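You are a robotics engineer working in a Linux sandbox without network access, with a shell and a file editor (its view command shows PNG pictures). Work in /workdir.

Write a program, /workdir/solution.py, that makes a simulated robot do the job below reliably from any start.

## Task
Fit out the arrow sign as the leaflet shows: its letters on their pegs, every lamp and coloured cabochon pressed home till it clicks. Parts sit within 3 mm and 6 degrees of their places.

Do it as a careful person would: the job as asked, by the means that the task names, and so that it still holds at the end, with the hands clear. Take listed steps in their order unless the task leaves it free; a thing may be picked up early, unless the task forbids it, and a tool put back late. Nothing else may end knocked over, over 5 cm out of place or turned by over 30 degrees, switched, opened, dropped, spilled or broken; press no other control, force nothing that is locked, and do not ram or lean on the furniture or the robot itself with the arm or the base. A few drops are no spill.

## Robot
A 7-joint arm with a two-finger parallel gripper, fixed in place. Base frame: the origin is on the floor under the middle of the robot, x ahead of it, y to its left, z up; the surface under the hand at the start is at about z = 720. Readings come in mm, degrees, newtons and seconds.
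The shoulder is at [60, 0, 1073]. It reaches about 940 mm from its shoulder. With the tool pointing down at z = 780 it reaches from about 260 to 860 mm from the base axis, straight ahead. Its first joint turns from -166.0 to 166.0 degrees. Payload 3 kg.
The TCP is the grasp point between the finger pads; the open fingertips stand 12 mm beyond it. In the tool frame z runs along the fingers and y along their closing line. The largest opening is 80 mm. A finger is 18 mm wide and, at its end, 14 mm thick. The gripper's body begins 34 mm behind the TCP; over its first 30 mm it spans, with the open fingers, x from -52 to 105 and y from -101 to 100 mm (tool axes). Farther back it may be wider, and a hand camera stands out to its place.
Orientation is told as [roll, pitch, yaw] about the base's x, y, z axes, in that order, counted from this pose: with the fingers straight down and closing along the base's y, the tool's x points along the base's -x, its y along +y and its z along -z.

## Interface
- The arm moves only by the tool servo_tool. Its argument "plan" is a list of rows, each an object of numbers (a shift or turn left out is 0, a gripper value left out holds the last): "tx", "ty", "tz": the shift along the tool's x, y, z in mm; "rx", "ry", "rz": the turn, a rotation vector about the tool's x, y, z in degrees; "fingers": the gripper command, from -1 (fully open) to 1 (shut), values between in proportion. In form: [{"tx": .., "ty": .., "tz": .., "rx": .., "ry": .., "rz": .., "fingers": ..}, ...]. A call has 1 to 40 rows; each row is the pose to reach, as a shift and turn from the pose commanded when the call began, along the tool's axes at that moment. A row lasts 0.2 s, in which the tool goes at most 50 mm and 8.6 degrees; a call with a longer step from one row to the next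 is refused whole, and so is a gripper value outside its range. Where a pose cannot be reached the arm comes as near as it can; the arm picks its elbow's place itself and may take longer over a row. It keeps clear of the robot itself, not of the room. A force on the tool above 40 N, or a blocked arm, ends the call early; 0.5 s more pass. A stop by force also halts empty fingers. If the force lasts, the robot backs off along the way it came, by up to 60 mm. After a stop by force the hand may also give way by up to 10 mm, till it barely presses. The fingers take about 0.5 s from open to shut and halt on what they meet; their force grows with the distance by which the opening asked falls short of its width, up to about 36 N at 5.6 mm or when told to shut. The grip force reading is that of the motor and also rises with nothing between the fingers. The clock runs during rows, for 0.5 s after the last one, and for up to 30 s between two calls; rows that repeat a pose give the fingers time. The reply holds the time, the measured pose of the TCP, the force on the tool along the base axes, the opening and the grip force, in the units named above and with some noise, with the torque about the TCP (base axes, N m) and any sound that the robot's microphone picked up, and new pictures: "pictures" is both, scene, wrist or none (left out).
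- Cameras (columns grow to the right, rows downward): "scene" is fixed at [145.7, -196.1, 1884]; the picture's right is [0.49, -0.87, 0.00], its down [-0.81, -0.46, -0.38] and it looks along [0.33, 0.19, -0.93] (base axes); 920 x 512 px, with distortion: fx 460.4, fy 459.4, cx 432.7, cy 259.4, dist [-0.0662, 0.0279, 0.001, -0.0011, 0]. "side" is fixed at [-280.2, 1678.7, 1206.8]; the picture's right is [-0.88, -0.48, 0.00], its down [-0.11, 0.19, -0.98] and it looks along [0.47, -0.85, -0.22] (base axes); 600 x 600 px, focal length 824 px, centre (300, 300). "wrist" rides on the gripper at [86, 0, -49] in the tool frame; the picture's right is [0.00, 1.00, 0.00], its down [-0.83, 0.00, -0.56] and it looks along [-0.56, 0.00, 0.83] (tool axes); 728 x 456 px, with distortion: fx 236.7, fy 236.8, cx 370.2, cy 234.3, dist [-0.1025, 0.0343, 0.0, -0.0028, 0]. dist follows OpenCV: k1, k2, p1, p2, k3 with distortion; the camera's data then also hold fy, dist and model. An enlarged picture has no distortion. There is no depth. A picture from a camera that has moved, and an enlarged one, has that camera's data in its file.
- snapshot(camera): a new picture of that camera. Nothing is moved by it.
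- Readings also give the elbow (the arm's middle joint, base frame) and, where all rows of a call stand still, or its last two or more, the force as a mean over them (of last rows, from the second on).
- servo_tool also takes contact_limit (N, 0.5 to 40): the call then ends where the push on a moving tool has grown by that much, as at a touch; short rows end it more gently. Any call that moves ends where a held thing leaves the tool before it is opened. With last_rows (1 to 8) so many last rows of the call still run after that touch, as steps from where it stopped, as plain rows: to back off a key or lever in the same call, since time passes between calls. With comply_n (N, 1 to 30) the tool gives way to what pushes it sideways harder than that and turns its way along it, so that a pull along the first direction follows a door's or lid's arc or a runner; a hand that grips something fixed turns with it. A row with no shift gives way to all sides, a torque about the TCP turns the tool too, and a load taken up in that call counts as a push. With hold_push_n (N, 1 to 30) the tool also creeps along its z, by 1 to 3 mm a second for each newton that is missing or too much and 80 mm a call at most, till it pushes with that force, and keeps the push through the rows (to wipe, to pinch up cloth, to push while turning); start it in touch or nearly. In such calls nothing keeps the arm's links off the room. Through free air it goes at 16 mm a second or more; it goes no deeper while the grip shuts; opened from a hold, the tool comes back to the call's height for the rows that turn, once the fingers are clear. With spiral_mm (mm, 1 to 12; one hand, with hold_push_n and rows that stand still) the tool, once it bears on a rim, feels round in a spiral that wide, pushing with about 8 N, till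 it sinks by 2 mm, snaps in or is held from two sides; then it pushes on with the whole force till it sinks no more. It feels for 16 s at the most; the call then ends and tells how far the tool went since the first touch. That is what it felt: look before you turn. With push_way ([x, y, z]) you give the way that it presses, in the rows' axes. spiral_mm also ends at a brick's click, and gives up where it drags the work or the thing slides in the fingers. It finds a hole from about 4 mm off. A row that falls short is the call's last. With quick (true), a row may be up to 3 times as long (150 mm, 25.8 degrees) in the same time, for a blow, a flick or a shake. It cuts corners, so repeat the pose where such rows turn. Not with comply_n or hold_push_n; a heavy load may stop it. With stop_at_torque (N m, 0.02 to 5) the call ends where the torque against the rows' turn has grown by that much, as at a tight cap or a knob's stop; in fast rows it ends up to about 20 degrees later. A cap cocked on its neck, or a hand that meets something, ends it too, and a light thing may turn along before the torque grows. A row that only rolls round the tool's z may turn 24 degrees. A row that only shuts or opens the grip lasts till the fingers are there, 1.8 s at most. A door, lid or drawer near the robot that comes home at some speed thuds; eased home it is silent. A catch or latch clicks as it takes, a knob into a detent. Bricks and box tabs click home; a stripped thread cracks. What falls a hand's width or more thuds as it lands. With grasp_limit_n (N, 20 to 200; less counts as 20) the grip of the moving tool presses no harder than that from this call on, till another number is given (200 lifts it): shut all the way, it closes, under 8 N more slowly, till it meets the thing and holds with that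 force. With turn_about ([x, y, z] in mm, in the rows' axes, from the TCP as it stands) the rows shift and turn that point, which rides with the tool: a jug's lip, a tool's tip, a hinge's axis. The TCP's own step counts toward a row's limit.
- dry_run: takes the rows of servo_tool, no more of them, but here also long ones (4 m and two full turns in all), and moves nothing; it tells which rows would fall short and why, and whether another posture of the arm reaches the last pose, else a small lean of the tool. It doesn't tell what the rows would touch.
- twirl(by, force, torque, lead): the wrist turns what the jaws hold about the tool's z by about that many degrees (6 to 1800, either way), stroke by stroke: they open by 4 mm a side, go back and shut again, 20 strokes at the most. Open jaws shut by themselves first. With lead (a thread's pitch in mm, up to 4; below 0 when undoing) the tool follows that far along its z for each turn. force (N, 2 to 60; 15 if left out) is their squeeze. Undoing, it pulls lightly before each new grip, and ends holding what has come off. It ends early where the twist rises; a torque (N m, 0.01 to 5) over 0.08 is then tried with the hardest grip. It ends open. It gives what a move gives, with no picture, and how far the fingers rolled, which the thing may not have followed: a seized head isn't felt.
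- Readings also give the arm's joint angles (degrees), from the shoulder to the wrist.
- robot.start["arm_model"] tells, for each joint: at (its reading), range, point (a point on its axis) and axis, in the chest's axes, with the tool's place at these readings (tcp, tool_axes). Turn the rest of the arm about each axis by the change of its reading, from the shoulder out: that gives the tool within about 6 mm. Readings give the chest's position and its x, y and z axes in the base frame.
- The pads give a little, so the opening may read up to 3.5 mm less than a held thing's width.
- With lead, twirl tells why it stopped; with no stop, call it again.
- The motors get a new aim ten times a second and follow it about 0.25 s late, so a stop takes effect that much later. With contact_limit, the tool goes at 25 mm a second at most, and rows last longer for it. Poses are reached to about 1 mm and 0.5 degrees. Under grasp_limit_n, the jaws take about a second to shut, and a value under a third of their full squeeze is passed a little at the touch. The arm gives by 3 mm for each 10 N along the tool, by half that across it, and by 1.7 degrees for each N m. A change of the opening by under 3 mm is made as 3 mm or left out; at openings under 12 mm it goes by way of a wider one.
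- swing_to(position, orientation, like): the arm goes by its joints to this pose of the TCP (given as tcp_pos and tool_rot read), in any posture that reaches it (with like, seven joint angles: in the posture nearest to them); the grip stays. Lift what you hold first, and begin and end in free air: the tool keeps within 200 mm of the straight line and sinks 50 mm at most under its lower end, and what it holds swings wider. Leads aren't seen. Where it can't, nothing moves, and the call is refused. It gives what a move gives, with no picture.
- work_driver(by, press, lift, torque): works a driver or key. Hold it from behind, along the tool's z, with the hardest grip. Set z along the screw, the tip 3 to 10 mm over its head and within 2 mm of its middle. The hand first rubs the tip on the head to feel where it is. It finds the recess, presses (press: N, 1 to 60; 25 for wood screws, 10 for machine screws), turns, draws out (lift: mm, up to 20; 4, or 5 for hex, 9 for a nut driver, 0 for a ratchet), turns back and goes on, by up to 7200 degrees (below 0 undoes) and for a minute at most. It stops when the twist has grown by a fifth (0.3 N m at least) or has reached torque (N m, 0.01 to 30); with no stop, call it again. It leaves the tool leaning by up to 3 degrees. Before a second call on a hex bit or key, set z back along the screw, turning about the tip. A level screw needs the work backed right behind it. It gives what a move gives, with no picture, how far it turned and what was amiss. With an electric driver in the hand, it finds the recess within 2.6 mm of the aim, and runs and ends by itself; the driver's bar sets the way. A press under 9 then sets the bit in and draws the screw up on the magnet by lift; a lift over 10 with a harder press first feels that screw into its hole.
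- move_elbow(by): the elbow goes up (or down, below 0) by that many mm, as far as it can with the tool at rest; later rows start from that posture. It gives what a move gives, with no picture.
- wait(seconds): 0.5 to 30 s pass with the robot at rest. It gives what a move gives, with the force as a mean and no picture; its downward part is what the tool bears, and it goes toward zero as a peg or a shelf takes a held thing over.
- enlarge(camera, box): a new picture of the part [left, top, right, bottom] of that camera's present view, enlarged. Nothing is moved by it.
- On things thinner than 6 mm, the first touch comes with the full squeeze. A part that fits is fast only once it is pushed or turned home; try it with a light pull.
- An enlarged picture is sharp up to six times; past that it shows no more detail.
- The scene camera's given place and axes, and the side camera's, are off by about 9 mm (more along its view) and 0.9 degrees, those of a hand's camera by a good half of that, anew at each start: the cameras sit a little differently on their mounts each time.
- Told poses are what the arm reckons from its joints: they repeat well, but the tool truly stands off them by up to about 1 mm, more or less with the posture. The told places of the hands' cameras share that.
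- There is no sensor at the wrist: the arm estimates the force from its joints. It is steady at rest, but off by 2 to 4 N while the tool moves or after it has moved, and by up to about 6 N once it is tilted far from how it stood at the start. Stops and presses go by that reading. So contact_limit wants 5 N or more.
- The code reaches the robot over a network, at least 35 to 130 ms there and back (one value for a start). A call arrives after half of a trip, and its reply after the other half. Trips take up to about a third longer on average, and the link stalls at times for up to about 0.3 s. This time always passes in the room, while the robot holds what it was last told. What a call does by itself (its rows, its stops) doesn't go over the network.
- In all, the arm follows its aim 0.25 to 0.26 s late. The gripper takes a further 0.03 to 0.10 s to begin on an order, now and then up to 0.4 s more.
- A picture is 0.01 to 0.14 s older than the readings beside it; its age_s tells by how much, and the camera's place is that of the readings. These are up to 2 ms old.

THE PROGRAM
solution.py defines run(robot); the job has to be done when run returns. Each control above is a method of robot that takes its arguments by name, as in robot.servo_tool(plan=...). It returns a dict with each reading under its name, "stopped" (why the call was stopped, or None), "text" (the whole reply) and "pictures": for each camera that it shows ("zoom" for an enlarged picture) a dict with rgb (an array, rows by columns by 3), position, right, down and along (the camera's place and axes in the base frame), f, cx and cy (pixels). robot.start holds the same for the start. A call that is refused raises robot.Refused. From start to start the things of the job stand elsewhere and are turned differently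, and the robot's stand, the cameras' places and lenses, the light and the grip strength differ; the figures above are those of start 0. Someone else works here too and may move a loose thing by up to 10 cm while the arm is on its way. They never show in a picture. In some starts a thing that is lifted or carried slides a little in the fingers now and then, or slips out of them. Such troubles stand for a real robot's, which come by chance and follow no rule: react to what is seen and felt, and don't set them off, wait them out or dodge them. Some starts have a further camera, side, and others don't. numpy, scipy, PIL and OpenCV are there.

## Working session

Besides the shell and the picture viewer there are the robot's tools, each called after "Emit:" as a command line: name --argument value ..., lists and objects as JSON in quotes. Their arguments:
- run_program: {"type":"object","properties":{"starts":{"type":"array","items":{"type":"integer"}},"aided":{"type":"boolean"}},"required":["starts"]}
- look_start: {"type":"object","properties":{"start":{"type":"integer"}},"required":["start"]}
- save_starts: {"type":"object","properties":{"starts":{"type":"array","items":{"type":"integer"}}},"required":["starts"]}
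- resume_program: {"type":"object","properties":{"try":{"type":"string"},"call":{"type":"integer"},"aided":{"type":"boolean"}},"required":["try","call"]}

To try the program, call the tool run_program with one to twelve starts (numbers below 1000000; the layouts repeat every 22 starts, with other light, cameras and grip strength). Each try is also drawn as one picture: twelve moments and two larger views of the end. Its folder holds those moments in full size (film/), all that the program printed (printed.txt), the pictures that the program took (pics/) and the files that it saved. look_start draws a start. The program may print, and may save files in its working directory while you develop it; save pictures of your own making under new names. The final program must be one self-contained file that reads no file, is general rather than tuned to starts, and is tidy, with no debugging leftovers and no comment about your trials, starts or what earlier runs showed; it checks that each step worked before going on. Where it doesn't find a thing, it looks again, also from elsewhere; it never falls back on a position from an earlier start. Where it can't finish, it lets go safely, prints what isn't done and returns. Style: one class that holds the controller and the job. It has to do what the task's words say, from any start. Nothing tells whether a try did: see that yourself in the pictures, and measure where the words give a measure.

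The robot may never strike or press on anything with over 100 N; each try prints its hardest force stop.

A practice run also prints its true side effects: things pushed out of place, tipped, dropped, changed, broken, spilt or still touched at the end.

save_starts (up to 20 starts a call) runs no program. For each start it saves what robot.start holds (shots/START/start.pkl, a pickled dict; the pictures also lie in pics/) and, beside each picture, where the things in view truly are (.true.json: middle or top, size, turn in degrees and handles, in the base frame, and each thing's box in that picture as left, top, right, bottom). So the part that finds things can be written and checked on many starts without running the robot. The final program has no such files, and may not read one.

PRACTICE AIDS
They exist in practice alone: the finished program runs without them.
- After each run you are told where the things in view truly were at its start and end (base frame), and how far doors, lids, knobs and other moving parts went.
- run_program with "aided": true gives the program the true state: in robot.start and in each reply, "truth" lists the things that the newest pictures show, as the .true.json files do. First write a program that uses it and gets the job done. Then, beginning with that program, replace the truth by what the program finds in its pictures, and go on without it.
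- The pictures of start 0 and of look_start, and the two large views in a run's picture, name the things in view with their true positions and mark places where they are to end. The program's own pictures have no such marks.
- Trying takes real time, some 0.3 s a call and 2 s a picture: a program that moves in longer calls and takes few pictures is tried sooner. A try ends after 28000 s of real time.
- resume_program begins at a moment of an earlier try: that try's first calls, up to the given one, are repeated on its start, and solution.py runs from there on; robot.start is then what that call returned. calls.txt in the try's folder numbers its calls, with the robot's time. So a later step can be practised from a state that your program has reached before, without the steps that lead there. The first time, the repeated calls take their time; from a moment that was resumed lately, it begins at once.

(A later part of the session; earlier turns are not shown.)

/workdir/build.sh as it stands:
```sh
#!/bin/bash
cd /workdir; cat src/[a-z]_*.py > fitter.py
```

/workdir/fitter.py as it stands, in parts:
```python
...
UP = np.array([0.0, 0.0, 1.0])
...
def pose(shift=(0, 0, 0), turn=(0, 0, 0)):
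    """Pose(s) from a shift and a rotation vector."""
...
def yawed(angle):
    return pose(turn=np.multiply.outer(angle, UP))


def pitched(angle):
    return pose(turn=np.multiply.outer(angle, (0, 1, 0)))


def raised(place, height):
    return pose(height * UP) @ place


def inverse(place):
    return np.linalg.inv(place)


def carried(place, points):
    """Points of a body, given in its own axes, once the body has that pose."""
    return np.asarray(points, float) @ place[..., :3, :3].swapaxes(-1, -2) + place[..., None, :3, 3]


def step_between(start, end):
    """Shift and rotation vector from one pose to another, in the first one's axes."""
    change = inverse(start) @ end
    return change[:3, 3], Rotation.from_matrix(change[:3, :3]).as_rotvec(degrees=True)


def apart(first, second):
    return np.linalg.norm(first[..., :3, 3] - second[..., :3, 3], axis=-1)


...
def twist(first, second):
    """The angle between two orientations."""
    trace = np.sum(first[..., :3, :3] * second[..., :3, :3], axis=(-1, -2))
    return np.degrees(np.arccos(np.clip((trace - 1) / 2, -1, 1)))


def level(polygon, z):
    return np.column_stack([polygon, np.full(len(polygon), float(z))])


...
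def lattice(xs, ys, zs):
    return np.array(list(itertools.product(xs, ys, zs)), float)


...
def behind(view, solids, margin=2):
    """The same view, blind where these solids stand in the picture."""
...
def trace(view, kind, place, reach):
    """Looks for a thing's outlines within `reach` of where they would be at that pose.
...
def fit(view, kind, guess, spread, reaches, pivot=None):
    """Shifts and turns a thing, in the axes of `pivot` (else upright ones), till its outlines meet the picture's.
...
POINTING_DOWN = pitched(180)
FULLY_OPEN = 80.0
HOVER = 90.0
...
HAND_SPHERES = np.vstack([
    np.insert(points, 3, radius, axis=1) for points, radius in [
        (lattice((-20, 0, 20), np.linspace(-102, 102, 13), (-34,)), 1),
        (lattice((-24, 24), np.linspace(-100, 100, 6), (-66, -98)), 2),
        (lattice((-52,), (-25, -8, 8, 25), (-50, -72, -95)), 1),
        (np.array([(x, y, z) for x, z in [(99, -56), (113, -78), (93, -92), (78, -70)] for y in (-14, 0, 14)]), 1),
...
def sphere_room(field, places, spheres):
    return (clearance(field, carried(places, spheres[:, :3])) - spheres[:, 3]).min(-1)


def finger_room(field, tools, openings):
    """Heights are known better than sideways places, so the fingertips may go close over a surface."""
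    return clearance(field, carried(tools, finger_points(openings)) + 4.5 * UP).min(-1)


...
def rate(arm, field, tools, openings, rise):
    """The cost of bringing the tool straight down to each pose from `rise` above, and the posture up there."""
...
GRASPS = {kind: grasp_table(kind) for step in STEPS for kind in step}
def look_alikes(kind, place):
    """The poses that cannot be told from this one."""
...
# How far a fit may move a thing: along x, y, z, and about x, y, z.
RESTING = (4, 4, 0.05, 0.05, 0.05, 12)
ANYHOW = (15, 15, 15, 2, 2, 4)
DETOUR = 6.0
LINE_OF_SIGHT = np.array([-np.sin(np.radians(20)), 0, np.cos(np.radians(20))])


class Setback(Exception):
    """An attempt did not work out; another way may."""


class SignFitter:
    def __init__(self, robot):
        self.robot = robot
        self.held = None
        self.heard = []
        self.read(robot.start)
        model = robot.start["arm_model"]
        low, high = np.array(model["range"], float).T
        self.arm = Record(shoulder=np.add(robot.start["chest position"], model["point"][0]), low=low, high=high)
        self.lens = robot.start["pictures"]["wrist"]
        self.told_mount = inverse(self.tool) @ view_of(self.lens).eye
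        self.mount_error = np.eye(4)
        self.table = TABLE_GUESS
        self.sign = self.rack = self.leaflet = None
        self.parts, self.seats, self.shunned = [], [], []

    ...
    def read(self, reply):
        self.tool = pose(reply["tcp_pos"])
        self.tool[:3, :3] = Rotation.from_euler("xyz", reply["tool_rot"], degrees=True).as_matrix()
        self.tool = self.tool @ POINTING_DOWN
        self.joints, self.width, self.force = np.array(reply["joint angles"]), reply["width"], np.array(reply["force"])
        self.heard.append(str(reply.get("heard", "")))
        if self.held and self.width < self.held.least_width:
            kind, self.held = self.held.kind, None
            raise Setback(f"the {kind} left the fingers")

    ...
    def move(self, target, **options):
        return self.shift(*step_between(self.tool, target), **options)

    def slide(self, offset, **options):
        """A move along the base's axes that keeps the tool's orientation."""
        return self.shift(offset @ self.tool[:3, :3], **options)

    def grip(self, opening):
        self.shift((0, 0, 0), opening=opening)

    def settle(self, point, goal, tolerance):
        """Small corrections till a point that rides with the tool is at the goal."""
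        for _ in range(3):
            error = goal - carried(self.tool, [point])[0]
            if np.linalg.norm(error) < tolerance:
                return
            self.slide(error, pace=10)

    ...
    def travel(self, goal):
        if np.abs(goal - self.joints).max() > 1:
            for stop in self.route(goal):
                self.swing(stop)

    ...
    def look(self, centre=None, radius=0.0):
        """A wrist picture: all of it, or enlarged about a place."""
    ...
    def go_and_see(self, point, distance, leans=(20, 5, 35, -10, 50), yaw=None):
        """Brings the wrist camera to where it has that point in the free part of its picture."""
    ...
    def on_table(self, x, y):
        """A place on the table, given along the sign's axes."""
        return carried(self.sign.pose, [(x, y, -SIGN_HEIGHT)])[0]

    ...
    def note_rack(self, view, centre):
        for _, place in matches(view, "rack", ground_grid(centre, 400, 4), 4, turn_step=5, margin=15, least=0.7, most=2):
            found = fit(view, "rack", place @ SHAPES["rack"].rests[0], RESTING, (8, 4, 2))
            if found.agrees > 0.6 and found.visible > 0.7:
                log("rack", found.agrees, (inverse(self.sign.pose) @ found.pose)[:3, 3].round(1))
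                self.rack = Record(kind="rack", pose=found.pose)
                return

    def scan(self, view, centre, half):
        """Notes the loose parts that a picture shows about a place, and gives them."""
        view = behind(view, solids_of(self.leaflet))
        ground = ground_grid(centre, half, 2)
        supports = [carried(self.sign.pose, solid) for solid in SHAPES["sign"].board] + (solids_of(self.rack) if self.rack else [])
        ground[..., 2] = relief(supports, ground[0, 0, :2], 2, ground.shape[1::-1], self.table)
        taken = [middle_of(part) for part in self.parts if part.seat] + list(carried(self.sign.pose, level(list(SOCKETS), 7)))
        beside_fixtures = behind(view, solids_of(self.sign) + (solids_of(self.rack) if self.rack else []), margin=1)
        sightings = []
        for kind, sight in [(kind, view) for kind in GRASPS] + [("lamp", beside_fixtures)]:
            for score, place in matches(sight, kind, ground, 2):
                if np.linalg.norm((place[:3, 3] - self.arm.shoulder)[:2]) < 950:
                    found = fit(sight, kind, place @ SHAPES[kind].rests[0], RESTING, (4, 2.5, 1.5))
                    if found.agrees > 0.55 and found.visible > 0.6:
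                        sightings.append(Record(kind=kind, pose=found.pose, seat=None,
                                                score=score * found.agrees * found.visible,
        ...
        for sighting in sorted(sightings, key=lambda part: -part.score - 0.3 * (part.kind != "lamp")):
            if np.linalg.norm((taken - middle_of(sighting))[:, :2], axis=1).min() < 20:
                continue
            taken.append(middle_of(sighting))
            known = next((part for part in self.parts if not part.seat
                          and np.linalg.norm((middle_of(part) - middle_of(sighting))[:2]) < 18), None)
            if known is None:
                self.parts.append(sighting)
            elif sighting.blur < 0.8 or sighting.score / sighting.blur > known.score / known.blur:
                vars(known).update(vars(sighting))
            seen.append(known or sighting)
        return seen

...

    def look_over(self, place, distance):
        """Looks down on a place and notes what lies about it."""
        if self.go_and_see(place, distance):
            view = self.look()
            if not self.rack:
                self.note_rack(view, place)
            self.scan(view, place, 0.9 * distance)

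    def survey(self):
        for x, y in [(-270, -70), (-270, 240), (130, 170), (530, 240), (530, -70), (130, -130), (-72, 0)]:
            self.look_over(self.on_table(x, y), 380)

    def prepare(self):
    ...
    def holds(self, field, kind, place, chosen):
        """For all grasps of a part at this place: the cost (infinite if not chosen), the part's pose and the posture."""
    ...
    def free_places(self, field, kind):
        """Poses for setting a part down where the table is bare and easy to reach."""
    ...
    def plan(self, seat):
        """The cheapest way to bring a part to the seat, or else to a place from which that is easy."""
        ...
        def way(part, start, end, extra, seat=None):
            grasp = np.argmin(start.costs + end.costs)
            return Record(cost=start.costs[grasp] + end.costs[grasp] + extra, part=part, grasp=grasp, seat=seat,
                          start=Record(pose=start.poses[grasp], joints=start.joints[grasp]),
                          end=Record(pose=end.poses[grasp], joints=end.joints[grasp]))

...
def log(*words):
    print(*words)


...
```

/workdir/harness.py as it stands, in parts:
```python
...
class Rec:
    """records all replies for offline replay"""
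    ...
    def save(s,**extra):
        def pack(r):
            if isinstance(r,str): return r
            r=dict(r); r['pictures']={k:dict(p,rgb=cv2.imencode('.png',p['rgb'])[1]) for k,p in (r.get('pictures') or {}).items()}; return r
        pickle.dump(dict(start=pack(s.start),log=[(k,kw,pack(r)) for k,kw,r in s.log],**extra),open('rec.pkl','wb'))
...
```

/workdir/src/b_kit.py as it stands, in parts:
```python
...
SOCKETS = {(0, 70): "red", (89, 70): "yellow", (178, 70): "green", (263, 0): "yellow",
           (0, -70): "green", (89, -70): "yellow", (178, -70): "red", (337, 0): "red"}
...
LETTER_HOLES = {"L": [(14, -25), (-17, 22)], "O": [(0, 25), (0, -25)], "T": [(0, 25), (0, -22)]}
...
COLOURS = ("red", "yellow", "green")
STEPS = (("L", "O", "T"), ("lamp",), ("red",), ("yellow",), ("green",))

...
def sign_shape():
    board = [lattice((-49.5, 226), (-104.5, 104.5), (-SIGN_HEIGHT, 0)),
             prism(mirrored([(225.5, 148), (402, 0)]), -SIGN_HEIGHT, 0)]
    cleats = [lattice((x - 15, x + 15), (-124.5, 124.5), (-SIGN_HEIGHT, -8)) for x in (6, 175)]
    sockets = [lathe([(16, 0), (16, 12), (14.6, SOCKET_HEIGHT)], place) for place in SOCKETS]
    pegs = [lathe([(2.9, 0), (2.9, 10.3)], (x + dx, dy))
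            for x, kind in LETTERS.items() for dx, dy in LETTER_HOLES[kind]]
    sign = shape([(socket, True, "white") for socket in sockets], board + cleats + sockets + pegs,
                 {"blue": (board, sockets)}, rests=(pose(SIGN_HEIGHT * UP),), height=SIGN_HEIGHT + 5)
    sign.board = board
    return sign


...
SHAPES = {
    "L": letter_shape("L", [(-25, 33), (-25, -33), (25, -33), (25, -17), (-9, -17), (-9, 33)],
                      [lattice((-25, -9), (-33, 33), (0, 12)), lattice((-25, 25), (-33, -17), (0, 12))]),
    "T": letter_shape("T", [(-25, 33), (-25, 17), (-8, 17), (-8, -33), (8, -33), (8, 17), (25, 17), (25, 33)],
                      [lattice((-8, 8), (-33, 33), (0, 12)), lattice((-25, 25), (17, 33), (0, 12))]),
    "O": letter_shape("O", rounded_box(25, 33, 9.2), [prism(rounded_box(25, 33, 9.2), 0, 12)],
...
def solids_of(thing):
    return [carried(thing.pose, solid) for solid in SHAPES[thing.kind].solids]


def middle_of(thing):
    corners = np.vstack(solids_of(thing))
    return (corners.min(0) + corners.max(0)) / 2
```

```bash
cd /workdir && python3 - <<'E'
s=open('src/e_job.py').read()
s=s.replace('''RESTING = (4, 4, 0.05, 0.05, 0.05, 12)
ANYHOW = (15, 15, 15, 2, 2, 4)
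''','''RESTING = (4, 4, 0.05, 0.05, 0.05, 12)
ANYHOW = (15, 15, 15, 2, 2, 4)
IN_HAND = (2.5, 0.6, 2.5, 0.7, 4, 0.7)
NEARLY_KNOWN = (1, 1, 0.4, 0.05, 0.05, 0.1)
ON_SEAT = (3, 3, 3, 2, 2, 4)
SHARP = 0.7  # mm per pixel
TOUCH, FIRM = 7.0, 31.0  # N
STIFFNESS = 3.2  # N per mm
PATIENCE = 8
''')
s=s.replace('''        self.heard = []
''','''        self.clicked = False
''').replace('''        self.heard.append(str(reply.get("heard", "")))
''','''        self.clicked |= "snap" in str(reply.get("heard"))
''')
s=s.replace('''        view = behind(view, solids_of(self.leaflet))
        ground''','''        view = behind(view, solids_of(self.leaflet) + self.fittings())
        ground''')
s=s.replace('''        taken = [middle_of(part) for part in self.parts if part.seat] + list(carried(self.sign.pose, level(list(SOCKETS), 7)))
''','''        taken = list(carried(self.sign.pose, level(list(SOCKETS), 7)))
''')
s=s.replace("elif sighting.blur < 0.8 or","elif sighting.blur < SHARP or")
old=s[s.index("    def look_over(self"):s.index("    def survey(self)")]
s=s.replace(old,'''    def fittings(self):
        """The solids of the parts that are on their seats."""
        return [solid for part in self.parts if part.seat for solid in solids_of(part)]

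    def look_over(self, place, distance, radius=None):
        """Looks down on a place and notes what lies about it."""
        if self.go_and_see(place, distance):
            view = self.look(place, radius) if radius else self.look()
            if not self.rack:
                self.note_rack(view, place)
            self.scan(view, np.r_[place[:2], self.table], 1.3 * radius if radius else 0.9 * distance)

    def sharpen(self):
        """Looks closely at each loose part that is only roughly known, and forgets those that are not there."""
        for part in [part for part in self.parts if not part.seat]:
            if part.blur > SHARP:
                part.blur = np.inf
                self.look_over(middle_of(part), 210, 115)
            if part.blur > SHARP:
                log("second look", part.kind, part.pose[:3, 3].round())
                self.look_over(middle_of(part) + 15 * UP, 150, 75)
        log("forgotten", [(part.kind, part.pose[:3, 3].round()) for part in self.parts if part.blur > SHARP])
        self.parts = [part for part in self.parts if part.blur <= SHARP]

''')
open('src/e_job.py','w').write(s)

s=open('src/b_kit.py').read()
s=s.replace('''STEPS = (''','''# How far above its seat a part meets its pegs or socket, and from what height it is aimed.
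ENTRIES = {"lamp": (12, 22), **dict.fromkeys(LETTER_HOLES, (10, 20)), **dict.fromkeys(COLOURS, (12, 48))}
STEPS = (''')
open('src/b_kit.py','w').write(s)

open('src/g_handle.py','w').write('''
    # ------------------------------------------------------------ handling

    def lower(self, height, pace):
        """Goes straight down till the tool is at that height, but no farther than to a touch."""
        return self.slide((height - self.tool[2, 3]) * UP, pace=pace, contact_limit=TOUCH)

    def ease_off(self, idle_force):
        for _ in range(3):
            if self.force[2] - idle_force > 4:
                self.slide((self.force[2] - idle_force - 1) / STIFFNESS * UP, pace=4)

    def push_home(self, idle_force):
        """Pushes down bit by bit till it clicks or the push is firm."""
        for _ in range(12):
            missing = FIRM - (self.force[2] - idle_force)
            if self.clicked or missing < 0:
                break
            self.slide(-np.clip(missing / 8, 1, 3) * UP, pace=1.5)
        log("  pushed", self.clicked, (self.force - idle_force * UP).round(), self.tool[2, 3].round(1))
        self.ease_off(idle_force)

    def let_go(self, place, seat=None):
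        held, self.held = self.held, None
        self.grip(held.opening)
        self.parts.append(Record(kind=held.kind, pose=place, seat=seat, score=1, blur=0 if seat else np.inf))
        self.slide(HOVER * UP)
        self.grip(FULLY_OPEN)

    def confirm(self, part):
        """Checks from the hover pose that a part still lies where it did, unless it is out of sight from here."""
        middle = middle_of(part)
        view = self.look(middle, 80)
        seen = self.scan(view, np.r_[middle[:2], self.table], 110)
        if not any(other is part for other in seen):
            view = behind(view, solids_of(self.sign) + (solids_of(self.rack) if self.rack else []))
            found = fit(view, part.kind, part.pose, RESTING, (2, 1.5))
            log("  not seen", round(found.agrees, 2), round(found.visible, 2))
            if found.agrees < 0.5 and trace(view, part.kind, part.pose, 2)[1] > 8:
                part.blur = np.inf
                raise Setback(f"the {part.kind} is not where it was")

    def pick_up(self, way):
        part, grasps = way.part, GRASPS[way.part.kind]
        grasp, width, opening = grasps.tools[way.grasp], grasps.widths[way.grasp], grasps.openings[way.grasp]
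        self.attempted = way.start.pose @ grasp
        self.travel(way.start.joints)
        self.confirm(part)
        alikes = look_alikes(part.kind, part.pose)
        target = alikes[twist(alikes, way.start.pose).argmin()] @ grasp
        field = self.field(without=part)
        log("  seen", *np.round(step_between(self.attempted, target), 1), "room", finger_room(field, target, opening).round(1))
        if (apart(target, self.attempted) > 8 or twist(target, self.attempted) > 12 or part.kind != way.kind
                or finger_room(field, target, opening) < 0.6 or sphere_room(field, target, HAND_SPHERES) < 1.5):
            raise Setback(f"the {part.kind} needs another grasp")
        self.move(raised(target, 42), opening=opening)
        self.settle((0, 0, 0), raised(target, 42)[:3, 3], 0.4)
        self.lower(target[2, 3], pace=5)
        part.blur = np.inf
        error = step_between(target, self.tool)[0]
        if np.linalg.norm(error) > 3:
            raise Setback("the fingers met something")
        self.grip(0)
        log("  gripped", error.round(1), round(width, 1), self.width, self.force)
        if not (-5 < self.width - width < 2 if grasps.exact[way.grasp] else 6 < self.width < opening - 1):
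            self.grip(opening)
            raise Setback(f"the {part.kind} was not caught")
        self.parts = [other for other in self.parts if other is not part]
        self.held = Record(kind=part.kind, pose=pose(-error * (1, 0, 1)) @ inverse(grasp), grasp=way.grasp,
                           opening=opening, least_width=5)
        self.slide(12 * UP, pace=6)
        self.slide((HOVER - 12) * UP, pace=20)

    def set_down(self, end):
        """Lays the held part on the table."""
        target = end.pose @ GRASPS[self.held.kind].tools[self.held.grasp]
        self.attempted = target
        self.travel(end.joints)
        self.slide((target[2, 3] + 25 - self.tool[2, 3]) * UP, pace=15, contact_limit=TOUCH)
        self.lower(target[2, 3], pace=2.5)
        log("  set down", (self.tool[2, 3] - target[2, 3]).round(1), self.width)
        self.let_go(end.pose)

    def set_aside(self):
        field, kind, grasp = self.field(), self.held.kind, self.held.grasp
        chosen = np.arange(len(GRASPS[kind].tools)) == grasp
        options = [self.holds(field, kind, place, chosen) for place in self.free_places(field, kind)]
        best = min(options, key=lambda option: option.costs[grasp], default=None)
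        if not best or np.isinf(best.costs[grasp]):
            raise Setback(f"there is no place for the {kind}")
        self.set_down(Record(pose=best.poses[grasp], joints=best.joints[grasp]))

    def aim(self, place):
        """Sees the held part and the sign in one picture, and gives the tool's pose for the part to be at its place."""
        held = self.held
        view = self.look(self.tool[:3, 3], 70)
        found = fit(view, held.kind, self.tool @ held.pose, IN_HAND, (6, 4, 2.5, 1.5), pivot=self.tool)
        log("  in hand", round(found.agrees, 2), round(found.visible, 2), *np.round(step_between(np.eye(4), inverse(self.tool) @ found.pose @ inverse(held.pose)), 1))
        if found.agrees > 0.5:
            held.pose = inverse(self.tool) @ found.pose
        view = behind(view, self.fittings() + solids_of(Record(kind=held.kind, pose=self.tool @ held.pose)))
        sign = fit(view, "sign", self.sign.pose, NEARLY_KNOWN, (2.5, 1.5), pivot=pose(place[:3, 3]))
        if sign.agrees > 0.6:
            seen = sign.pose @ inverse(self.sign.pose) @ place
            log("  sign", round(sign.agrees, 2), len(sign.marks), (seen - place)[:3, 3].round(1))
            place = seen
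        return place @ inverse(held.pose)

    def line_up(self, place, height):
        """Brings the held part exactly over its place, and gives the tool's pose for the part to be there."""
        home = place @ inverse(self.held.pose)
        self.slide((home[2, 3] + height - self.tool[2, 3]) * UP, pace=12, contact_limit=TOUCH)
        for _ in range(3):
            home = self.aim(place)
            shift, turn = step_between(self.tool, raised(home, height))
            if np.linalg.norm(turn) > 0.8:
                self.shift(shift, turn, pace=10)
            self.settle(self.held.pose[:3, 3], raised(home @ self.held.pose, height)[:3, 3], 0.25)
            if np.linalg.norm(shift) < 3 and np.linalg.norm(turn) < 3:
                break
        return home

    def put_in(self, way):
        """Takes the held part to its seat, lowers it in and pushes it home."""
        seat, (entry, height) = way.seat, ENTRIES[way.kind]
        self.attempted = way.end.pose @ GRASPS[way.kind].tools[way.grasp]
        self.travel(way.end.joints)
        self.clicked = False
        for _ in range(3):
            home = self.line_up(way.end.pose, height)
            idle_force = self.force[2]
            if height > entry + 15:
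                self.lower(home[2, 3] + entry + 6, pace=5)
            self.lower(home[2, 3] - 0.5, pace=1.5)
            log("  lowered", (self.tool[:3, 3] - home[:3, 3]).round(1), self.clicked, self.width)
            if self.tool[2, 3] - home[2, 3] < entry - 5:
                break
            self.slide((home[2, 3] + height - self.tool[2, 3]) * UP, pace=10)
        else:
            raise Setback(f"the {way.kind} does not go in")
        if way.kind not in LETTER_HOLES:
            self.push_home(idle_force)
        self.let_go(seat.pose, seat)

    def press(self, seat):
        """Presses on a part with the tips of the shut fingers."""
        top = np.vstack(solids_of(seat))[:, 2].max()
        grid = lattice(range(0, 360, 15), (0, -10, 10), (0,))
        tools = pose(np.r_[seat.pose[:2, 3], top + 12]) @ yawed(grid[:, 0]) @ POINTING_DOWN @ pitched(grid[:, 1])
        costs, joints = rate(self.arm, self.field(), raised(tools, 5), 0, HOVER)
        best = np.argmin(costs + np.abs(grid[:, 1]) / 5 + np.abs(np.nan_to_num(joints) - self.joints).max(1) / 200)
        if np.isinf(costs[best]):
            raise Setback(f"the {seat.kind} cannot be pressed")
        self.travel(joints[best])
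        self.move(raised(tools[best], 22), opening=0)
        self.settle((0, 0, 12), np.r_[seat.pose[:2, 3], top + 22], 0.4)
        idle_force, self.clicked = self.force[2], False
        self.lower(tools[best, 2, 3] - 2, pace=2)
        log("  pressing", (self.tool[2, 3] - tools[best, 2, 3]).round(1))
        if self.tool[2, 3] - tools[best, 2, 3] < 7:
            self.push_home(idle_force)
        self.slide(HOVER * UP)
        self.grip(FULLY_OPEN)

    def sits(self, seat):
        """Whether the right part is seen on that seat, from here or else from other sides."""
        middle = middle_of(seat)
        others = [solid for part in self.parts if part.seat and np.linalg.norm((part.pose - seat.pose)[:2, 3]) > 20
                  for solid in solids_of(part)]
        sockets = [carried(self.sign.pose, solid) for solid in SHAPES["sign"].sockets]
        for yaw in (None, 0, 120, 240):
            if yaw is None or self.go_and_see(middle, 190, (-10, 0, 45), yaw):
                view = behind(self.look(middle, 55), others + sockets)
                found = fit(view, seat.kind, seat.pose, ON_SEAT, (4, 2.5, 1.5))
                log("  sits", round(found.agrees, 2), round(found.visible, 2), *np.round(step_between(seat.pose, found.pose), 1))
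                if found.agrees > 0.55 and found.visible > 0.25 and apart(found.pose, seat.pose) < 3:
                    return True
        return False

    # ------------------------------------------------------------ the job

    def fill(self, seat):
        """One move towards filling a seat."""
        self.sharpen()
        way = self.plan(seat)
        if not way:
            self.survey()
            raise Setback(f"no {seat.kind} is within reach")
        log(seat.kind, (inverse(self.sign.pose) @ seat.pose)[:2, 3].round(), "from", (inverse(self.sign.pose) @ way.part.pose)[:2, 3].round(),
            "direct" if way.seat else "DETOUR", "cost %.1f doubt %.1f" % (way.cost, GRASPS[way.kind].doubts[way.grasp]),
            [round(float(np.degrees(np.arctan2(T[2, 0], -T[2, 2])))) for T in (e.pose @ GRASPS[way.kind].tools[way.grasp] for e in (way.start, way.end))])
        self.pick_up(way)
        if not way.seat:
            seat.setbacks += 0.5
            return self.set_down(way.end)
        self.put_in(way)
        if not self.clicked and seat.kind not in LETTER_HOLES:
            self.press(seat)
        seat.filled = self.sits(seat)
        if not seat.filled:
            self.parts[-1].seat, self.parts[-1].blur = None, np.inf
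            raise Setback(f"the {seat.kind} is not on its seat")

    def recover(self):
        """Gets the hand clear and empty, and looks at what has become of the place."""
        place = np.r_[self.tool[:2, 3], self.table]
        if self.attempted is not None:
            self.shunned.append(self.attempted)
        self.attempted = None
        if self.tool[2, 3] < self.table + 140:
            self.slide((self.table + 140 - self.tool[2, 3]) * UP, pace=20)
        if self.held:
            self.set_aside()
        self.grip(FULLY_OPEN)
        self.look_over(place, 260, 170)

    def work(self):
        self.prepare()
        for step in STEPS:
            seats = [seat for seat in self.seats if seat.kind in step]
            while not all(seat.filled for seat in seats):
                seat = min((seat for seat in seats if not seat.filled), key=lambda seat: int(seat.setbacks))
                if seat.setbacks >= PATIENCE:
                    raise Setback(f"a {seat.kind} could not be fitted")
                try:
                    self.fill(seat)
                except Setback as setback:
                    print(f"Trying again, as {setback}.")
                    log("SETBACK", setback)
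                    seat.setbacks += 1
                    self.recover()
        self.go_and_see(self.on_table(176, 0), 350)
''')
s=open('src/f_plan.py').read()
s=s.replace("part=part, grasp=grasp, seat=seat,","kind=kind, part=part, grasp=grasp, seat=seat,")
open('src/f_plan.py','w').write(s)
s=open('src/e_job.py').read()
s=s.replace("self.sign = self.rack = self.leaflet = None","self.sign = self.rack = self.leaflet = self.attempted = None")
open('src/e_job.py','w').write(s)
s=open('src/b_kit.py').read()
s=s.replace("    sign.board = board\n","    sign.board, sign.sockets = board, sockets\n")
open('src/b_kit.py','w').write(s)
E
./build.sh; cat > solution.py <<'E'
import sys,time,traceback
sys.path.insert(0,'/workdir')
from harness import Rec
import fitter, numpy as np
def run(robot):
    f=open('log.txt','w'); r=Rec(robot)
    fitter.log=lambda *a:print(len(r.log),*a,file=f,flush=True)
    t=time.time(); j=fitter.SignFitter(r)
    try: j.work()
    except Exception: print(traceback.format_exc()[-600:])
    finally: r.save(state=dict(sign=j.sign,rack=j.rack,leaflet=j.leaflet,parts=j.parts,mount=j.mount_error))
    print('filled',sum(s.filled for s in j.seats),'real %.0f'%(time.time()-t))
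E
python3 -c "import fitter"
```

```text
(no output)
```

Emit:
run_program --starts '[0,3]'

```text
start 0: the program ran to its end; ended at 1313 s after 820 calls; force stops 0; side effects: none; picture: runs/014_start0/film.png
truly, at the start (base frame, mm): angled letter middle [803.0, 452.0, 726.0], turned -48.0 degrees; round letter middle [564.0, 561.0, 726.0], turned 72.0 degrees; crossed letter middle [678.0, 393.0, 726.0], turned 91.0 degrees; round letter middle [648.0, 260.0, 726.0], turned 74.0 degrees; plug-in lamp middle [297.0, 426.0, 730.0], turned 177.0 degrees; plug-in lamp middle [574.0, 491.0, 730.0], turned 179.0 degrees; plug-in lamp middle [512.0, 277.0, 730.0], turned 159.0 degrees; plug-in lamp middle [499.0, 466.0, 730.0], turned -169.0 degrees; plug-in lamp middle [461.0, 433.0, 730.0], turned 82.0 degrees; plug-in lamp middle [653.0, 68.0, 730.0], turned 115.0 degrees; plug-in lamp middle [271.0, 196.0, 730.0], turned -155.0 degrees; plug-in lamp middle [377.0, 529.0, 730.0], turned 129.0 degrees; cabochon middle [324.0, -113.0, 744.0], turned -157.0 degrees; cabochon middle [501.0, -264.0, 744.0], turned 160.0 degrees; cabochon middle [629.0, -212.0, 744.0], turned 76.0 degrees; cabochon middle [366.0, -280.0, 744.0], turned -107.0 degrees
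truly, at the end (base frame, mm): angled letter middle [455.0, 215.0, 756.0], turned -90.0 degrees; round letter middle [455.0, 148.0, 756.0], turned 90.0 degrees; crossed letter middle [456.0, 83.0, 756.0], turned -90.0 degrees; round letter middle [455.0, 17.0, 756.0], turned 90.0 degrees; plug-in lamp middle [385.0, 27.0, 772.0], turned -61.0 degrees; plug-in lamp middle [525.0, 27.0, 772.0], turned 49.0 degrees; plug-in lamp middle [525.0, 116.0, 772.0], turned -24.0 degrees; plug-in lamp middle [455.0, -58.0, 772.0], turned -59.0 degrees; plug-in lamp middle [385.0, 205.0, 772.0], turned 85.0 degrees; plug-in lamp middle [455.0, -132.0, 772.0], turned -32.0 degrees; plug-in lamp middle [385.0, 116.0, 772.0], turned -28.0 degrees; plug-in lamp middle [525.0, 205.0, 772.0], turned -11.0 degrees; cabochon middle [455.0, -132.0, 774.0], turned -140.0 degrees; cabochon middle [485.0, -295.0, 742.0], turned 145.0 degrees; cabochon middle [629.0, -212.0, 744.0], turned 76.0 degrees; cabochon middle [366.0, -280.0, 744.0], turned -107.0 degrees
Trying again, as the lamp does not go in.
Trying again, as the lamp does not go in.
Trying again, as the lamp does not go in.
Trying again, as the yellow left the fingers.
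Trying again, as no yellow is within reach.
Trying again, as no yellow is within reach.
Trying again, as no yellow is within reach.
Trying again, as no yellow is within reach.
Trying again, as no yellow is within reach.
Trying again, as no yellow is within reach.
Trying again, as no yellow is within reach.
Traceback (most recent call last):
  File "solution.py", line 9, in run
    try: j.work()
         ~~~~~~^^
  File "/workdir/fitter.py", line 1225, in work
    raise Setback(f"a {seat.kind} could not be fitted")
fitter.Setback: a yellow could not be fitted

filled 17 real 1814

start 3: the program ran to its end; ended at 654 s after 452 calls; force stops 0; side effects: sign lamp6 is still touched; picture: runs/014_start3/film.png
truly, at the start (base frame, mm): angled letter middle [754.0, 212.0, 726.0], turned 71.0 degrees; round letter middle [409.0, 276.0, 726.0], turned -4.0 degrees; crossed letter middle [753.0, 82.0, 726.0], turned 93.0 degrees; round letter middle [502.0, 267.0, 726.0], turned 164.0 degrees; plug-in lamp middle [647.0, 103.0, 730.0], turned 137.0 degrees; plug-in lamp middle [610.0, 20.0, 730.0], turned 95.0 degrees; plug-in lamp middle [660.0, 190.0, 730.0], turned 154.0 degrees; plug-in lamp middle [319.0, 351.0, 730.0], turned 133.0 degrees; plug-in lamp middle [271.0, 253.0, 730.0], turned 171.0 degrees; plug-in lamp middle [257.0, 48.0, 730.0], turned 148.0 degrees; plug-in lamp middle [280.0, -161.0, 730.0], turned 161.0 degrees; plug-in lamp middle [614.0, 240.0, 730.0], turned 86.0 degrees; cabochon middle [543.0, -406.0, 744.0], turned -81.0 degrees; cabochon middle [528.0, -625.0, 744.0], turned 125.0 degrees; cabochon middle [303.0, -274.0, 744.0], turned -115.0 degrees; cabochon middle [392.0, -415.0, 744.0], turned -161.0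 degrees
truly, at the end (base frame, mm): angled letter middle [455.0, 15.0, 756.0], turned -90.0 degrees; round letter middle [456.0, -183.0, 756.0], turned -90.0 degrees; crossed letter middle [455.0, -116.0, 756.0], turned -90.0 degrees; round letter middle [456.0, -51.0, 756.0], turned 90.0 degrees; plug-in lamp middle [525.0, -84.0, 772.0], turned -41.0 degrees; plug-in lamp middle [385.0, -173.0, 772.0], turned -89.0 degrees; plug-in lamp middle [525.0, 5.0, 772.0], turned -22.0 degrees; plug-in lamp middle [385.0, -84.0, 772.0], turned -156.0 degrees; plug-in lamp middle [455.0, -258.0, 772.0], turned -53.0 degrees; plug-in lamp middle [257.0, 48.0, 730.0], turned 148.0 degrees; plug-in lamp middle [276.0, -162.0, 856.0], turned 149.0 degrees; plug-in lamp middle [385.0, 5.0, 772.0], turned 100.0 degrees; cabochon middle [543.0, -406.0, 744.0], turned -81.0 degrees; cabochon middle [528.0, -625.0, 744.0], turned 125.0 degrees; cabochon middle [303.0, -274.0, 744.0], turned -115.0 degrees; cabochon middle [392.0, -415.0, 744.0], turned -161.0 degrees
Trying again, as the lamp does not go in.
Trying again, as swing_to was refused: it found no way there; nothing moved.
Trying again, as swing_to was refused: it found no way there; nothing moved.
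set_down
    self.travel(end.joints)
    ~~~~~~~~~~~^^^^^^^^^^^^
  File "/workdir/fitter.py", line 742, in travel
    self.swing(stop)
    ~~~~~~~~~~^^^^^^
  File "/workdir/fitter.py", line 735, in swing
    self.call("swing_to", position=path[-1].tolist(), orientation=angles.tolist(), like=goal.tolist())
    ~~~~~~~~~^^^^^^^^^^^^^^^^^^^^^^^^^^^^^^^^^^^^^^^^^^^^^^^^^^^^^^^^^^^^^^^^^^^^^^^^^^^^^^^^^^^^^^^^^
  File "/workdir/fitter.py", line 650, in call
    raise Setback(f"{control} was refused: {refusal}") from refusal
fitter.Setback: swing_to was refused: it found no way there; nothing moved

filled 10 real 841
```

```bash
cd /workdir && grep -v "forgotten \[\]" runs/014_start0/log.txt | sed 's/  */ /g; s/\[ /[/g' | cut -c1-130 | head -230
```

```text
4 leaflet 0.8202750816772482 [145. 257. -30.]
12 calibrated [3.2 3.4 15.6 -0.4 0. 0.1] 0.16 [456.2 205.6 750.9] -90.0 5
12 leaflet 0.822588548082029 [145. 257. -30.]
12 rack 0.96875 [-138.5 5.3 -12. ]
32 second look lamp [507. 272. 731.]
62 L [-10. -0.] from [-247. 348.] direct cost 2.8 doubt 0.6 [-20, -20]
66 seen [-0.8 -0.1 0.3] [-0. -0. -0.1] room 6.0
72 gripped [0.4 0. -1.1] 49.5 49.2 [0.8 -0.1 -2.7]
77 in hand 0.62 0.79 [-0.8 0.1 -1.5] [-0.1 -0.4 0. ]
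77 sign 0.91 193 [-0.4 0.4 0.1]
81 lowered [-0.4 -0.6 -0.2] False 49.2
85 sits 0.99 1.0 [0.1 -0.9 -0.2] [0. 0.1 0. ]
85 O [56. 0.] from [-356. 109.] direct cost 0.1 doubt 0.0 [0, 0]
87 seen [-0.6 -0. -0. ] [-0. -0. -0.6] room 6.0
90 gripped [-0.7 -0.2 -0. ] 49.5 49.2 [-0.3 2. -2.7]
95 in hand 0.91 0.85 [0.3 -0.2 0.1] [0.1 -0. -0.1]
95 sign 0.94 334 [-0.5 -0. 0.2]
99 lowered [0.5 -0.6 -0.2] False 49.2
103 sits 0.94 1.0 [0.4 0.1 0.2] [0.3 0.1 0.2]
103 T [122. 0.] from [-188. 223.] direct cost 0.1 doubt 0.0 [5, 5]
105 seen [-0.4 0.3 -0. ] [0. -0. -0.1] room 6.0
111 gripped [0.6 -0.2 0.1] 15.5 15.2 [-0.4 0. -2. ]
117 in hand 0.76 0.63 [-1.1 0.1 -0.4] [0. 4.1 -0. ]
117 sign 0.93 358 [0.1 0. 0.1]
122 in hand 0.82 0.61 [-0.7 -0.1 -0.6] [-0. -0.1 0.1]
122 sign 0.88 351 [0.1 -0. 0.4]
126 lowered [-0.4 0.2 1.1] False 15.2
130 sits 0.99 1.0 [-0.2 0.9 0.3] [-0. -0. -0.3]
130 O [188. 0.] from [-55. 193.] direct cost 0.5 doubt 0.0 [-10, -10]
132 seen [-0.4 0. 0.1] [0. -0. 0.1] room 6.0
138 gripped [-0.6 0.3 0.1] 49.5 49.2 [-1.5 1.2 -4.2]
143 in hand 0.75 0.82 [-0. 0.1 -0.2] [0.2 -0.4 -0.1]
143 sign 0.92 269 [0.2 -0. 0.3]
147 lowered [0.4 0.1 0.3] False 49.2
151 sits 0.9 1.0 [-0.3 -0. 0.6] [-0.2 -0.4 0. ]
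151 lamp [0. 70.] from [-321. -85.] direct cost 0.9 doubt 0.0 [40, -48]
153 seen [0. -0. 0.] [-0.7 0. 0.8] room 6.0
159 gripped [-0.5 0.1 -0.2] 21.0 19.6 [-1.7 0. -1. ]
164 in hand 0.75 0.66 [0.5 0.3 -0.1] [-0.1 -1.1 0.1]
164 sign 0.84 93 [-0.2 -0.3 0.4]
169 lowered [-0.4 -0. 1.4] False 19.6
174 pushed True [-10. -4. 24.] 782.3
180 sits 0.93 0.3 [0.3 -0.9 0.3] [0.1 -0.1 0. ]
180 lamp [89. 70.] from [-294. 117.] direct cost 1.1 doubt 0.0 [35, -53]
182 seen [-0.3 0.1 -0.2] [-0.3 0. 0.4] room 6.0
186 gripped [0.2 0.8 -0.9] 21.0 19.6 [-2.7 -0.4 -0.9]
192 in hand 0.65 0.67 [0.3 -0.2 -0.8] [0.1 -2.1 -0. ]
197 lowered [0.5 0.3 12.9] False 19.6
200 in hand 0.63 0.67 [-0.1 -0.1 0.1] [0. -0.7 -0. ]
200 sign 0.61 163 [-0.3 -0.1 0.4]
205 lowered [0.2 0.1 12.2] False 19.6
208 in hand 0.65 0.67 [-0.2 0.1 0.3] [-0. -0.6 0. ]
208 sign 0.63 174 [-0.3 -0.2 0.4]
212 lowered [0.4 0.3 12.5] False 19.6
213 SETBACK the lamp does not go in
218 set down 0.2 19.6
226 lamp [178. 70.] from [579. -5.] direct cost 1.0 doubt 0.0 [-30, 58]
228 seen [-0.4 0.3 0.2] [0.2 -0. 0.3] room 6.0
231 gripped [0.3 -0.1 -0.1] 21.0 19.6 [-1.4 -0.6 -0.9]
237 in hand 0.39 0.66 [0.2 0.2 0.4] [-0. -0. 0.]
237 sign 0.87 190 [0. -0. -0.1]
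241 lowered [-1.5 -0.1 1.4] False 19.6
245 pushed True [-12. -3. 24.] 781.3
250 sits 0.0 0.0 [0. 0. 0.] [-0. -0. -0.]
252 sits 0.94 0.26 [-0.1 -0. 0.2] [0. -0. 0.]
252 lamp [263. 0.] from [-253. 44.] direct cost 0.9 doubt 0.0 [40, -48]
254 seen [-0.2 -0.4 -0.2] [0.5 0. -0.6] room 6.0
260 gripped [0.4 -0.2 0.4] 21.0 19.6 [-0.8 1.1 -0.9]
265 in hand 0.56 0.67 [-0.4 -0.2 -0.3] [0.1 -0.1 -0.1]
265 sign 0.64 154 [-0.5 0.2 0.5]
269 lowered [-0.8 0.3 1.3] False 19.6
274 pushed True [-11. 4. 28.] 780.6
279 sits 0.9 0.3 [-0.2 -0.6 0.3] [0.1 -0. -0. ]
279 lamp [0. -70.] from [-229. 13.] direct cost 1.2 doubt 0.0 [-25, 63]
282 seen [0.1 0.1 -0.1] [-0.2 -0. -0.3] room 6.0
285 gripped [-0. 0.1 -0.1] 21.0 19.8 [0.6 1.4 -0.3]
290 in hand 0.12 0.65 [0.4 -0. -1.1] [0. 0.4 -0. ]
290 sign 0.94 228 [0.1 0.2 0.2]
294 lowered [-1. 0. -0.8] False 19.8
298 pushed True [-9. -1. 27.] 779.3
303 sits 0.0 0.0 [0. 0. -0.] [-0. -0. -0.]
305 sits 1.0 0.25 [-0. -0.2 -0. ] [0.1 -0. 0.1]
307 sits 1.0 0.26 [0.2 -0.2 0.2] [0. 0.1 0.1]
307 lamp [89. -70.] from [17. -182.] direct cost 4.3 doubt 0.0 [50, -38]
309 seen [-0.1 0.2 -0.1] [0.2 -0. -0.2] room 6.0
312 gripped [0.1 -0.3 -0.9] 21.0 19.6 [-0.2 1.5 0.4]
318 in hand 0.84 0.67 [1.2 -0. -0.6] [0. -0.4 -0. ]
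318 sign 0.8 150 [-0.3 -0. 0.3]
322 lowered [-0.1 -0.2 0.5] False 19.6
326 pushed True [-7. 2. 25.] 781.6
331 sits 1.0 0.33 [0.1 -0.8 0. ] [0. 0.1 0. ]
331 lamp [178. -70.] from [-228. -159.] direct cost 4.8 doubt 0.0 [-25, 63]
334 not seen 0.7 1.0
334 seen [0. 0. 0.] [-0. -0. -0.] room 6.0
340 gripped [0.2 0. -0.2] 21.0 19.6 [-3.9 0.7 -2.5]
346 in hand 0.33 0.66 [-0.1 0.3 -1.1] [-0. 0.2 0. ]
346 sign 0.89 161 [-0.2 -0.3 -0.1]
349 lowered [-0.8 -0.1 1.4] False 19.6
353 pushed True [-11. -0. 27.] 781.2
358 sits 0.0 0.0 [0. 0. 0.] [-0. -0. -0.]
360 sits 1.0 0.15 [0.2 0.1 0.1] [0. 0. 0.]
362 sits 1.0 0.24 [0.2 -0.1 0. ] [-0. 0. -0.]
364 sits 0.97 0.25 [-0.1 0. 0.2] [-0. -0. -0.]
364 lamp [337. 0.] from [132. 204.] direct cost 3.4 doubt 0.0 [-20, 68]
366 seen [-0. -0. 0.] [0.1 -0. 0.3] room 6.0
369 gripped [-0. -0. -0.7] 21.0 19.6 [-0.8 1.7 -0.7]
375 in hand 0.28 0.68 [-1. 0.1 -0.9] [-0. -0.4 -0. ]
375 sign 0.79 154 [0.1 -0.3 -0.1]
379 lowered [0.6 -0.1 10.9] False 19.6
382 in hand 0.31 0.66 [-0.9 0.1 -0.9] [-0. -0.4 -0. ]
382 sign 0.83 151 [0.2 -0. -0. ]
386 lowered [0.5 -0.2 10.9] False 19.6
389 in hand 0.24 0.68 [-0.8 0.1 -1.2] [-0. -0.2 -0. ]
389 sign 0.83 150 [0.1 -0.2 -0.1]
393 lowered [0.9 0.4 10.9] False 19.6
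394 SETBACK the lamp does not go in
399 set down 0.1 19.6
407 lamp [89. 70.] from [-296. -53.] direct cost 1.5 doubt 0.0 [40, -48]
409 seen [-0.2 -0.4 -0.1] [0.6 -0. -0.7] room 6.0
415 gripped [0.3 -0.7 0.4] 21.0 19.6 [-2. 0.1 -1.9]
420 in hand 0.49 0.66 [0.4 0.5 1.2] [-0.3 -0.6 0.2]
420 sign 0.73 116 [-0.2 -0.4 0.2]
424 lowered [-0.8 0.3 9.3] False 19.6
427 in hand 0.48 0.66 [0.6 0.4 0.9] [-0.2 -0.2 0.1]
427 sign 0.72 115 [-0.3 -0.3 0.3]
431 lowered [-0.8 0.1 9.2] False 19.6
434 in hand 0.48 0.66 [0.5 0.3 0.9] [-0.1 -0.2 0.1]
434 sign 0.75 111 [-0.3 -0.3 0.3]
438 lowered [-0.5 0.5 9.3] False 19.6
439 SETBACK the lamp does not go in
444 set down 0.3 19.6
452 lamp [337. 0.] from [581. -6.] direct cost 0.9 doubt 0.0 [40, -48]
454 seen [0.2 -0.1 0.1] [-0.2 -0. 0.3] room 6.0
460 gripped [0.2 -0.5 -0.2] 21.0 19.8 [-1.9 -0.7 -1.5]
465 in hand 0.54 0.67 [-0.1 -0.8 -0.2] [0.3 -1.1 -0.2]
470 lowered [-0.2 -0.2 2.1] False 19.6
475 pushed True [-9. 0. 27.] 781.3
480 sits 0.87 0.34 [-0.3 -0.3 0.3] [0.2 0.2 -0. ]
480 lamp [89. 70.] from [-66. 53.] DETOUR cost 6.3 doubt 1.1 [20, 20]
483 seen [0.1 0.5 0. ] [0. 0. -0.1] room 4.3
486 gripped [-0.8 -0.1 -0.6] 26.1 23.6 [-1.3 -0.7 -0.9]
491 set down 0.4 23.6
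496 lamp [89. 70.] from [-293. -54.] direct cost 1.7 doubt 0.0 [35, -53]
498 seen [-0.2 -0.4 -0.1] [-0.4 -0. 0.5] room 6.0
504 gripped [0.1 -0.1 0. ] 21.0 19.6 [-1.9 -0.9 -2.7]
509 in hand 0.58 0.66 [-0.6 -0.1 -0.7] [0. -3.6 -0. ]
514 in hand 0.7 0.66 [-0.6 -0. 0.4] [0. -2. -0.]
519 lowered [-0.8 0.1 2.3] False 19.6
524 pushed True [-10. -2. 25.] 780.8
529 sits 0.95 0.16 [0.1 -0.8 0.3] [0. -0. 0.1]
531 sits 0.97 0.25 [-0. -0.2 0.3] [0.1 -0. 0. ]
533 sits 1.0 0.26 [0. -0.2 0.2] [0. 0. 0.]
533 red [-0. 70.] from [254. 191.] direct cost 0.1 doubt 0.0 [0, 0]
535 not seen 0.92 1.0
535 seen [0. -0. 0.] [-0. 0. 0.] room 12.5
541 gripped [-0.7 0.1 0.5] 43.5 41.2 [-0.4 1.4 -0.8]
546 in hand 0.6 0.74 [-1.1 -0.1 0.3] [0.2 -0. 0. ]
546 sign 0.99 103 [0.1 0. 0.2]
551 lowered [0.4 -0.7 9.6] False 41.2
554 in hand 0.61 0.75 [0. -0. -0.1] [0.2 0.7 0. ]
554 sign 0.98 104 [0.1 -0. 0.2]
559 lowered [0.6 0.2 -0.4] False 41.2
563 pushed True [-4. -1. 20.] 776.1
569 sits 0.92 1.0 [-0.1 0.1 -1.7] [0.7 0.1 0.1]
569 red [178. -70.] from [657. -135.] direct cost 0.6 doubt 0.0 [10, 10]
571 seen [0. -0.2 0. ] [-0.4 -0. 2.4] room 17.1
574 gripped [-0.2 0.1 0.3] 43.5 42.4 [-1.1 -0.9 -2.9]
579 in hand 0.64 0.76 [-1.5 -0.1 -0.2] [-0. 0.3 -0. ]
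579 sign 0.86 132 [0. -0.2 0. ]
584 lowered [0.4 0.4 -0.3] False 42.4
587 pushed True [-3. -1. 18.] 776.1
592 sits 0.93 0.79 [0.1 0.2 -1.7] [0.5 0.2 -0.1]
592 red [337. 0.] from [318. -131.] direct cost 1.1 doubt 0.0 [20, 20]
594 seen [0.2 0.3 0.1] [-1.9 -0. 5.3] room 6.6
597 gripped [-0.3 0.5 0.3] 43.5 41.6 [-0.9 -0.1 -1.9]
602 in hand 0.57 0.75 [-0.8 0.4 0.1] [-0.1 0.3 -0. ]
602 sign 0.92 105 [0.2 0.1 0. ]
607 lowered [0. -0.3 -0. ] False 41.6
610 pushed True [-4. 0. 14.] 776.6
616 sits 0.94 1.0 [-0. 0.4 -2.1] [0.7 0.3 0.3]
616 yellow [89. 70.] from [642. 217.] direct cost 0.1 doubt 0.0 [0, 0]
618 not seen 0.95 1.0
618 seen [0. 0. 0.] [-0. -0. 0.] room 18.5
624 gripped [-0.6 -0.8 -0.8] 43.5 41.2 [-1.5 0.4 -1.7]
629 in hand 0.63 0.74 [0.3 0.9 -0.7] [-0.2 -0.4 0. ]
629 sign 0.98 115 [0.1 -0.1 0.1]
634 lowered [-0.2 0.3 10. ] False 41.2
637 in hand 0.64 0.73 [0.2 0.3 0.2] [-0.1 -0.1 0. ]
637 sign 0.98 113 [0.3 -0.1 0.1]
642 lowered [-0.3 -0.5 0.1] False 41.2
646 pushed True [-6. -0. 19.] 777.4
652 sits 0.92 1.0 [0.4 0.1 -1.8] [0.1 -0.3 0. ]
652 yellow [263. 0.] from [468. 45.] direct cost 0.2 doubt 0.0 [5, 5]
654 seen [-1.1 -0.3 -0.1] [0.1 -0. -1.3] room 17.8
660 gripped [0.3 0.1 -0.5] 43.5 42.2 [-0.4 0.3 -2.3]
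662 SETBACK the yellow left the fingers
666 yellow [89. -70.] from [400. -77.] direct cost 0.5 doubt 0.0 [5, 5]
668 not seen 0.98 1.0
668 seen [0. 0. -0.] [-0. -0. 0.] room 17.8
674 gripped [1.2 0.2 -0.2] 43.5 42.4 [-1.1 -0.2 -4.2]
681 in hand 0.59 0.75 [0.9 -0.5 0.4] [0.1 0.2 0. ]
681 sign 0.99 102 [-0.4 0.3 -0. ]
686 lowered [-0.4 0.1 9.5] False 42.4
689 in hand 0.61 0.75 [-0.3 -0.2 -0. ] [0.1 -0.3 0. ]
689 sign 0.96 98 [-0.1 0. 0.1]
694 lowered [-0. 0.4 -0.6] False 42.4
696 pushed True [-3. 1. 15.] 777.1
701 sits 0.92 0.87 [0. 0.1 -1.5] [0.5 0.2 -0.4]
715 SETBACK no yellow is within reach
732 SETBACK no yellow is within reach
749 SETBACK no yellow is within reach
766 SETBACK no yellow is within reach
783 SETBACK no yellow is within reach
800 SETBACK no yellow is within reach
817 SETBACK no yellow is within reach
```

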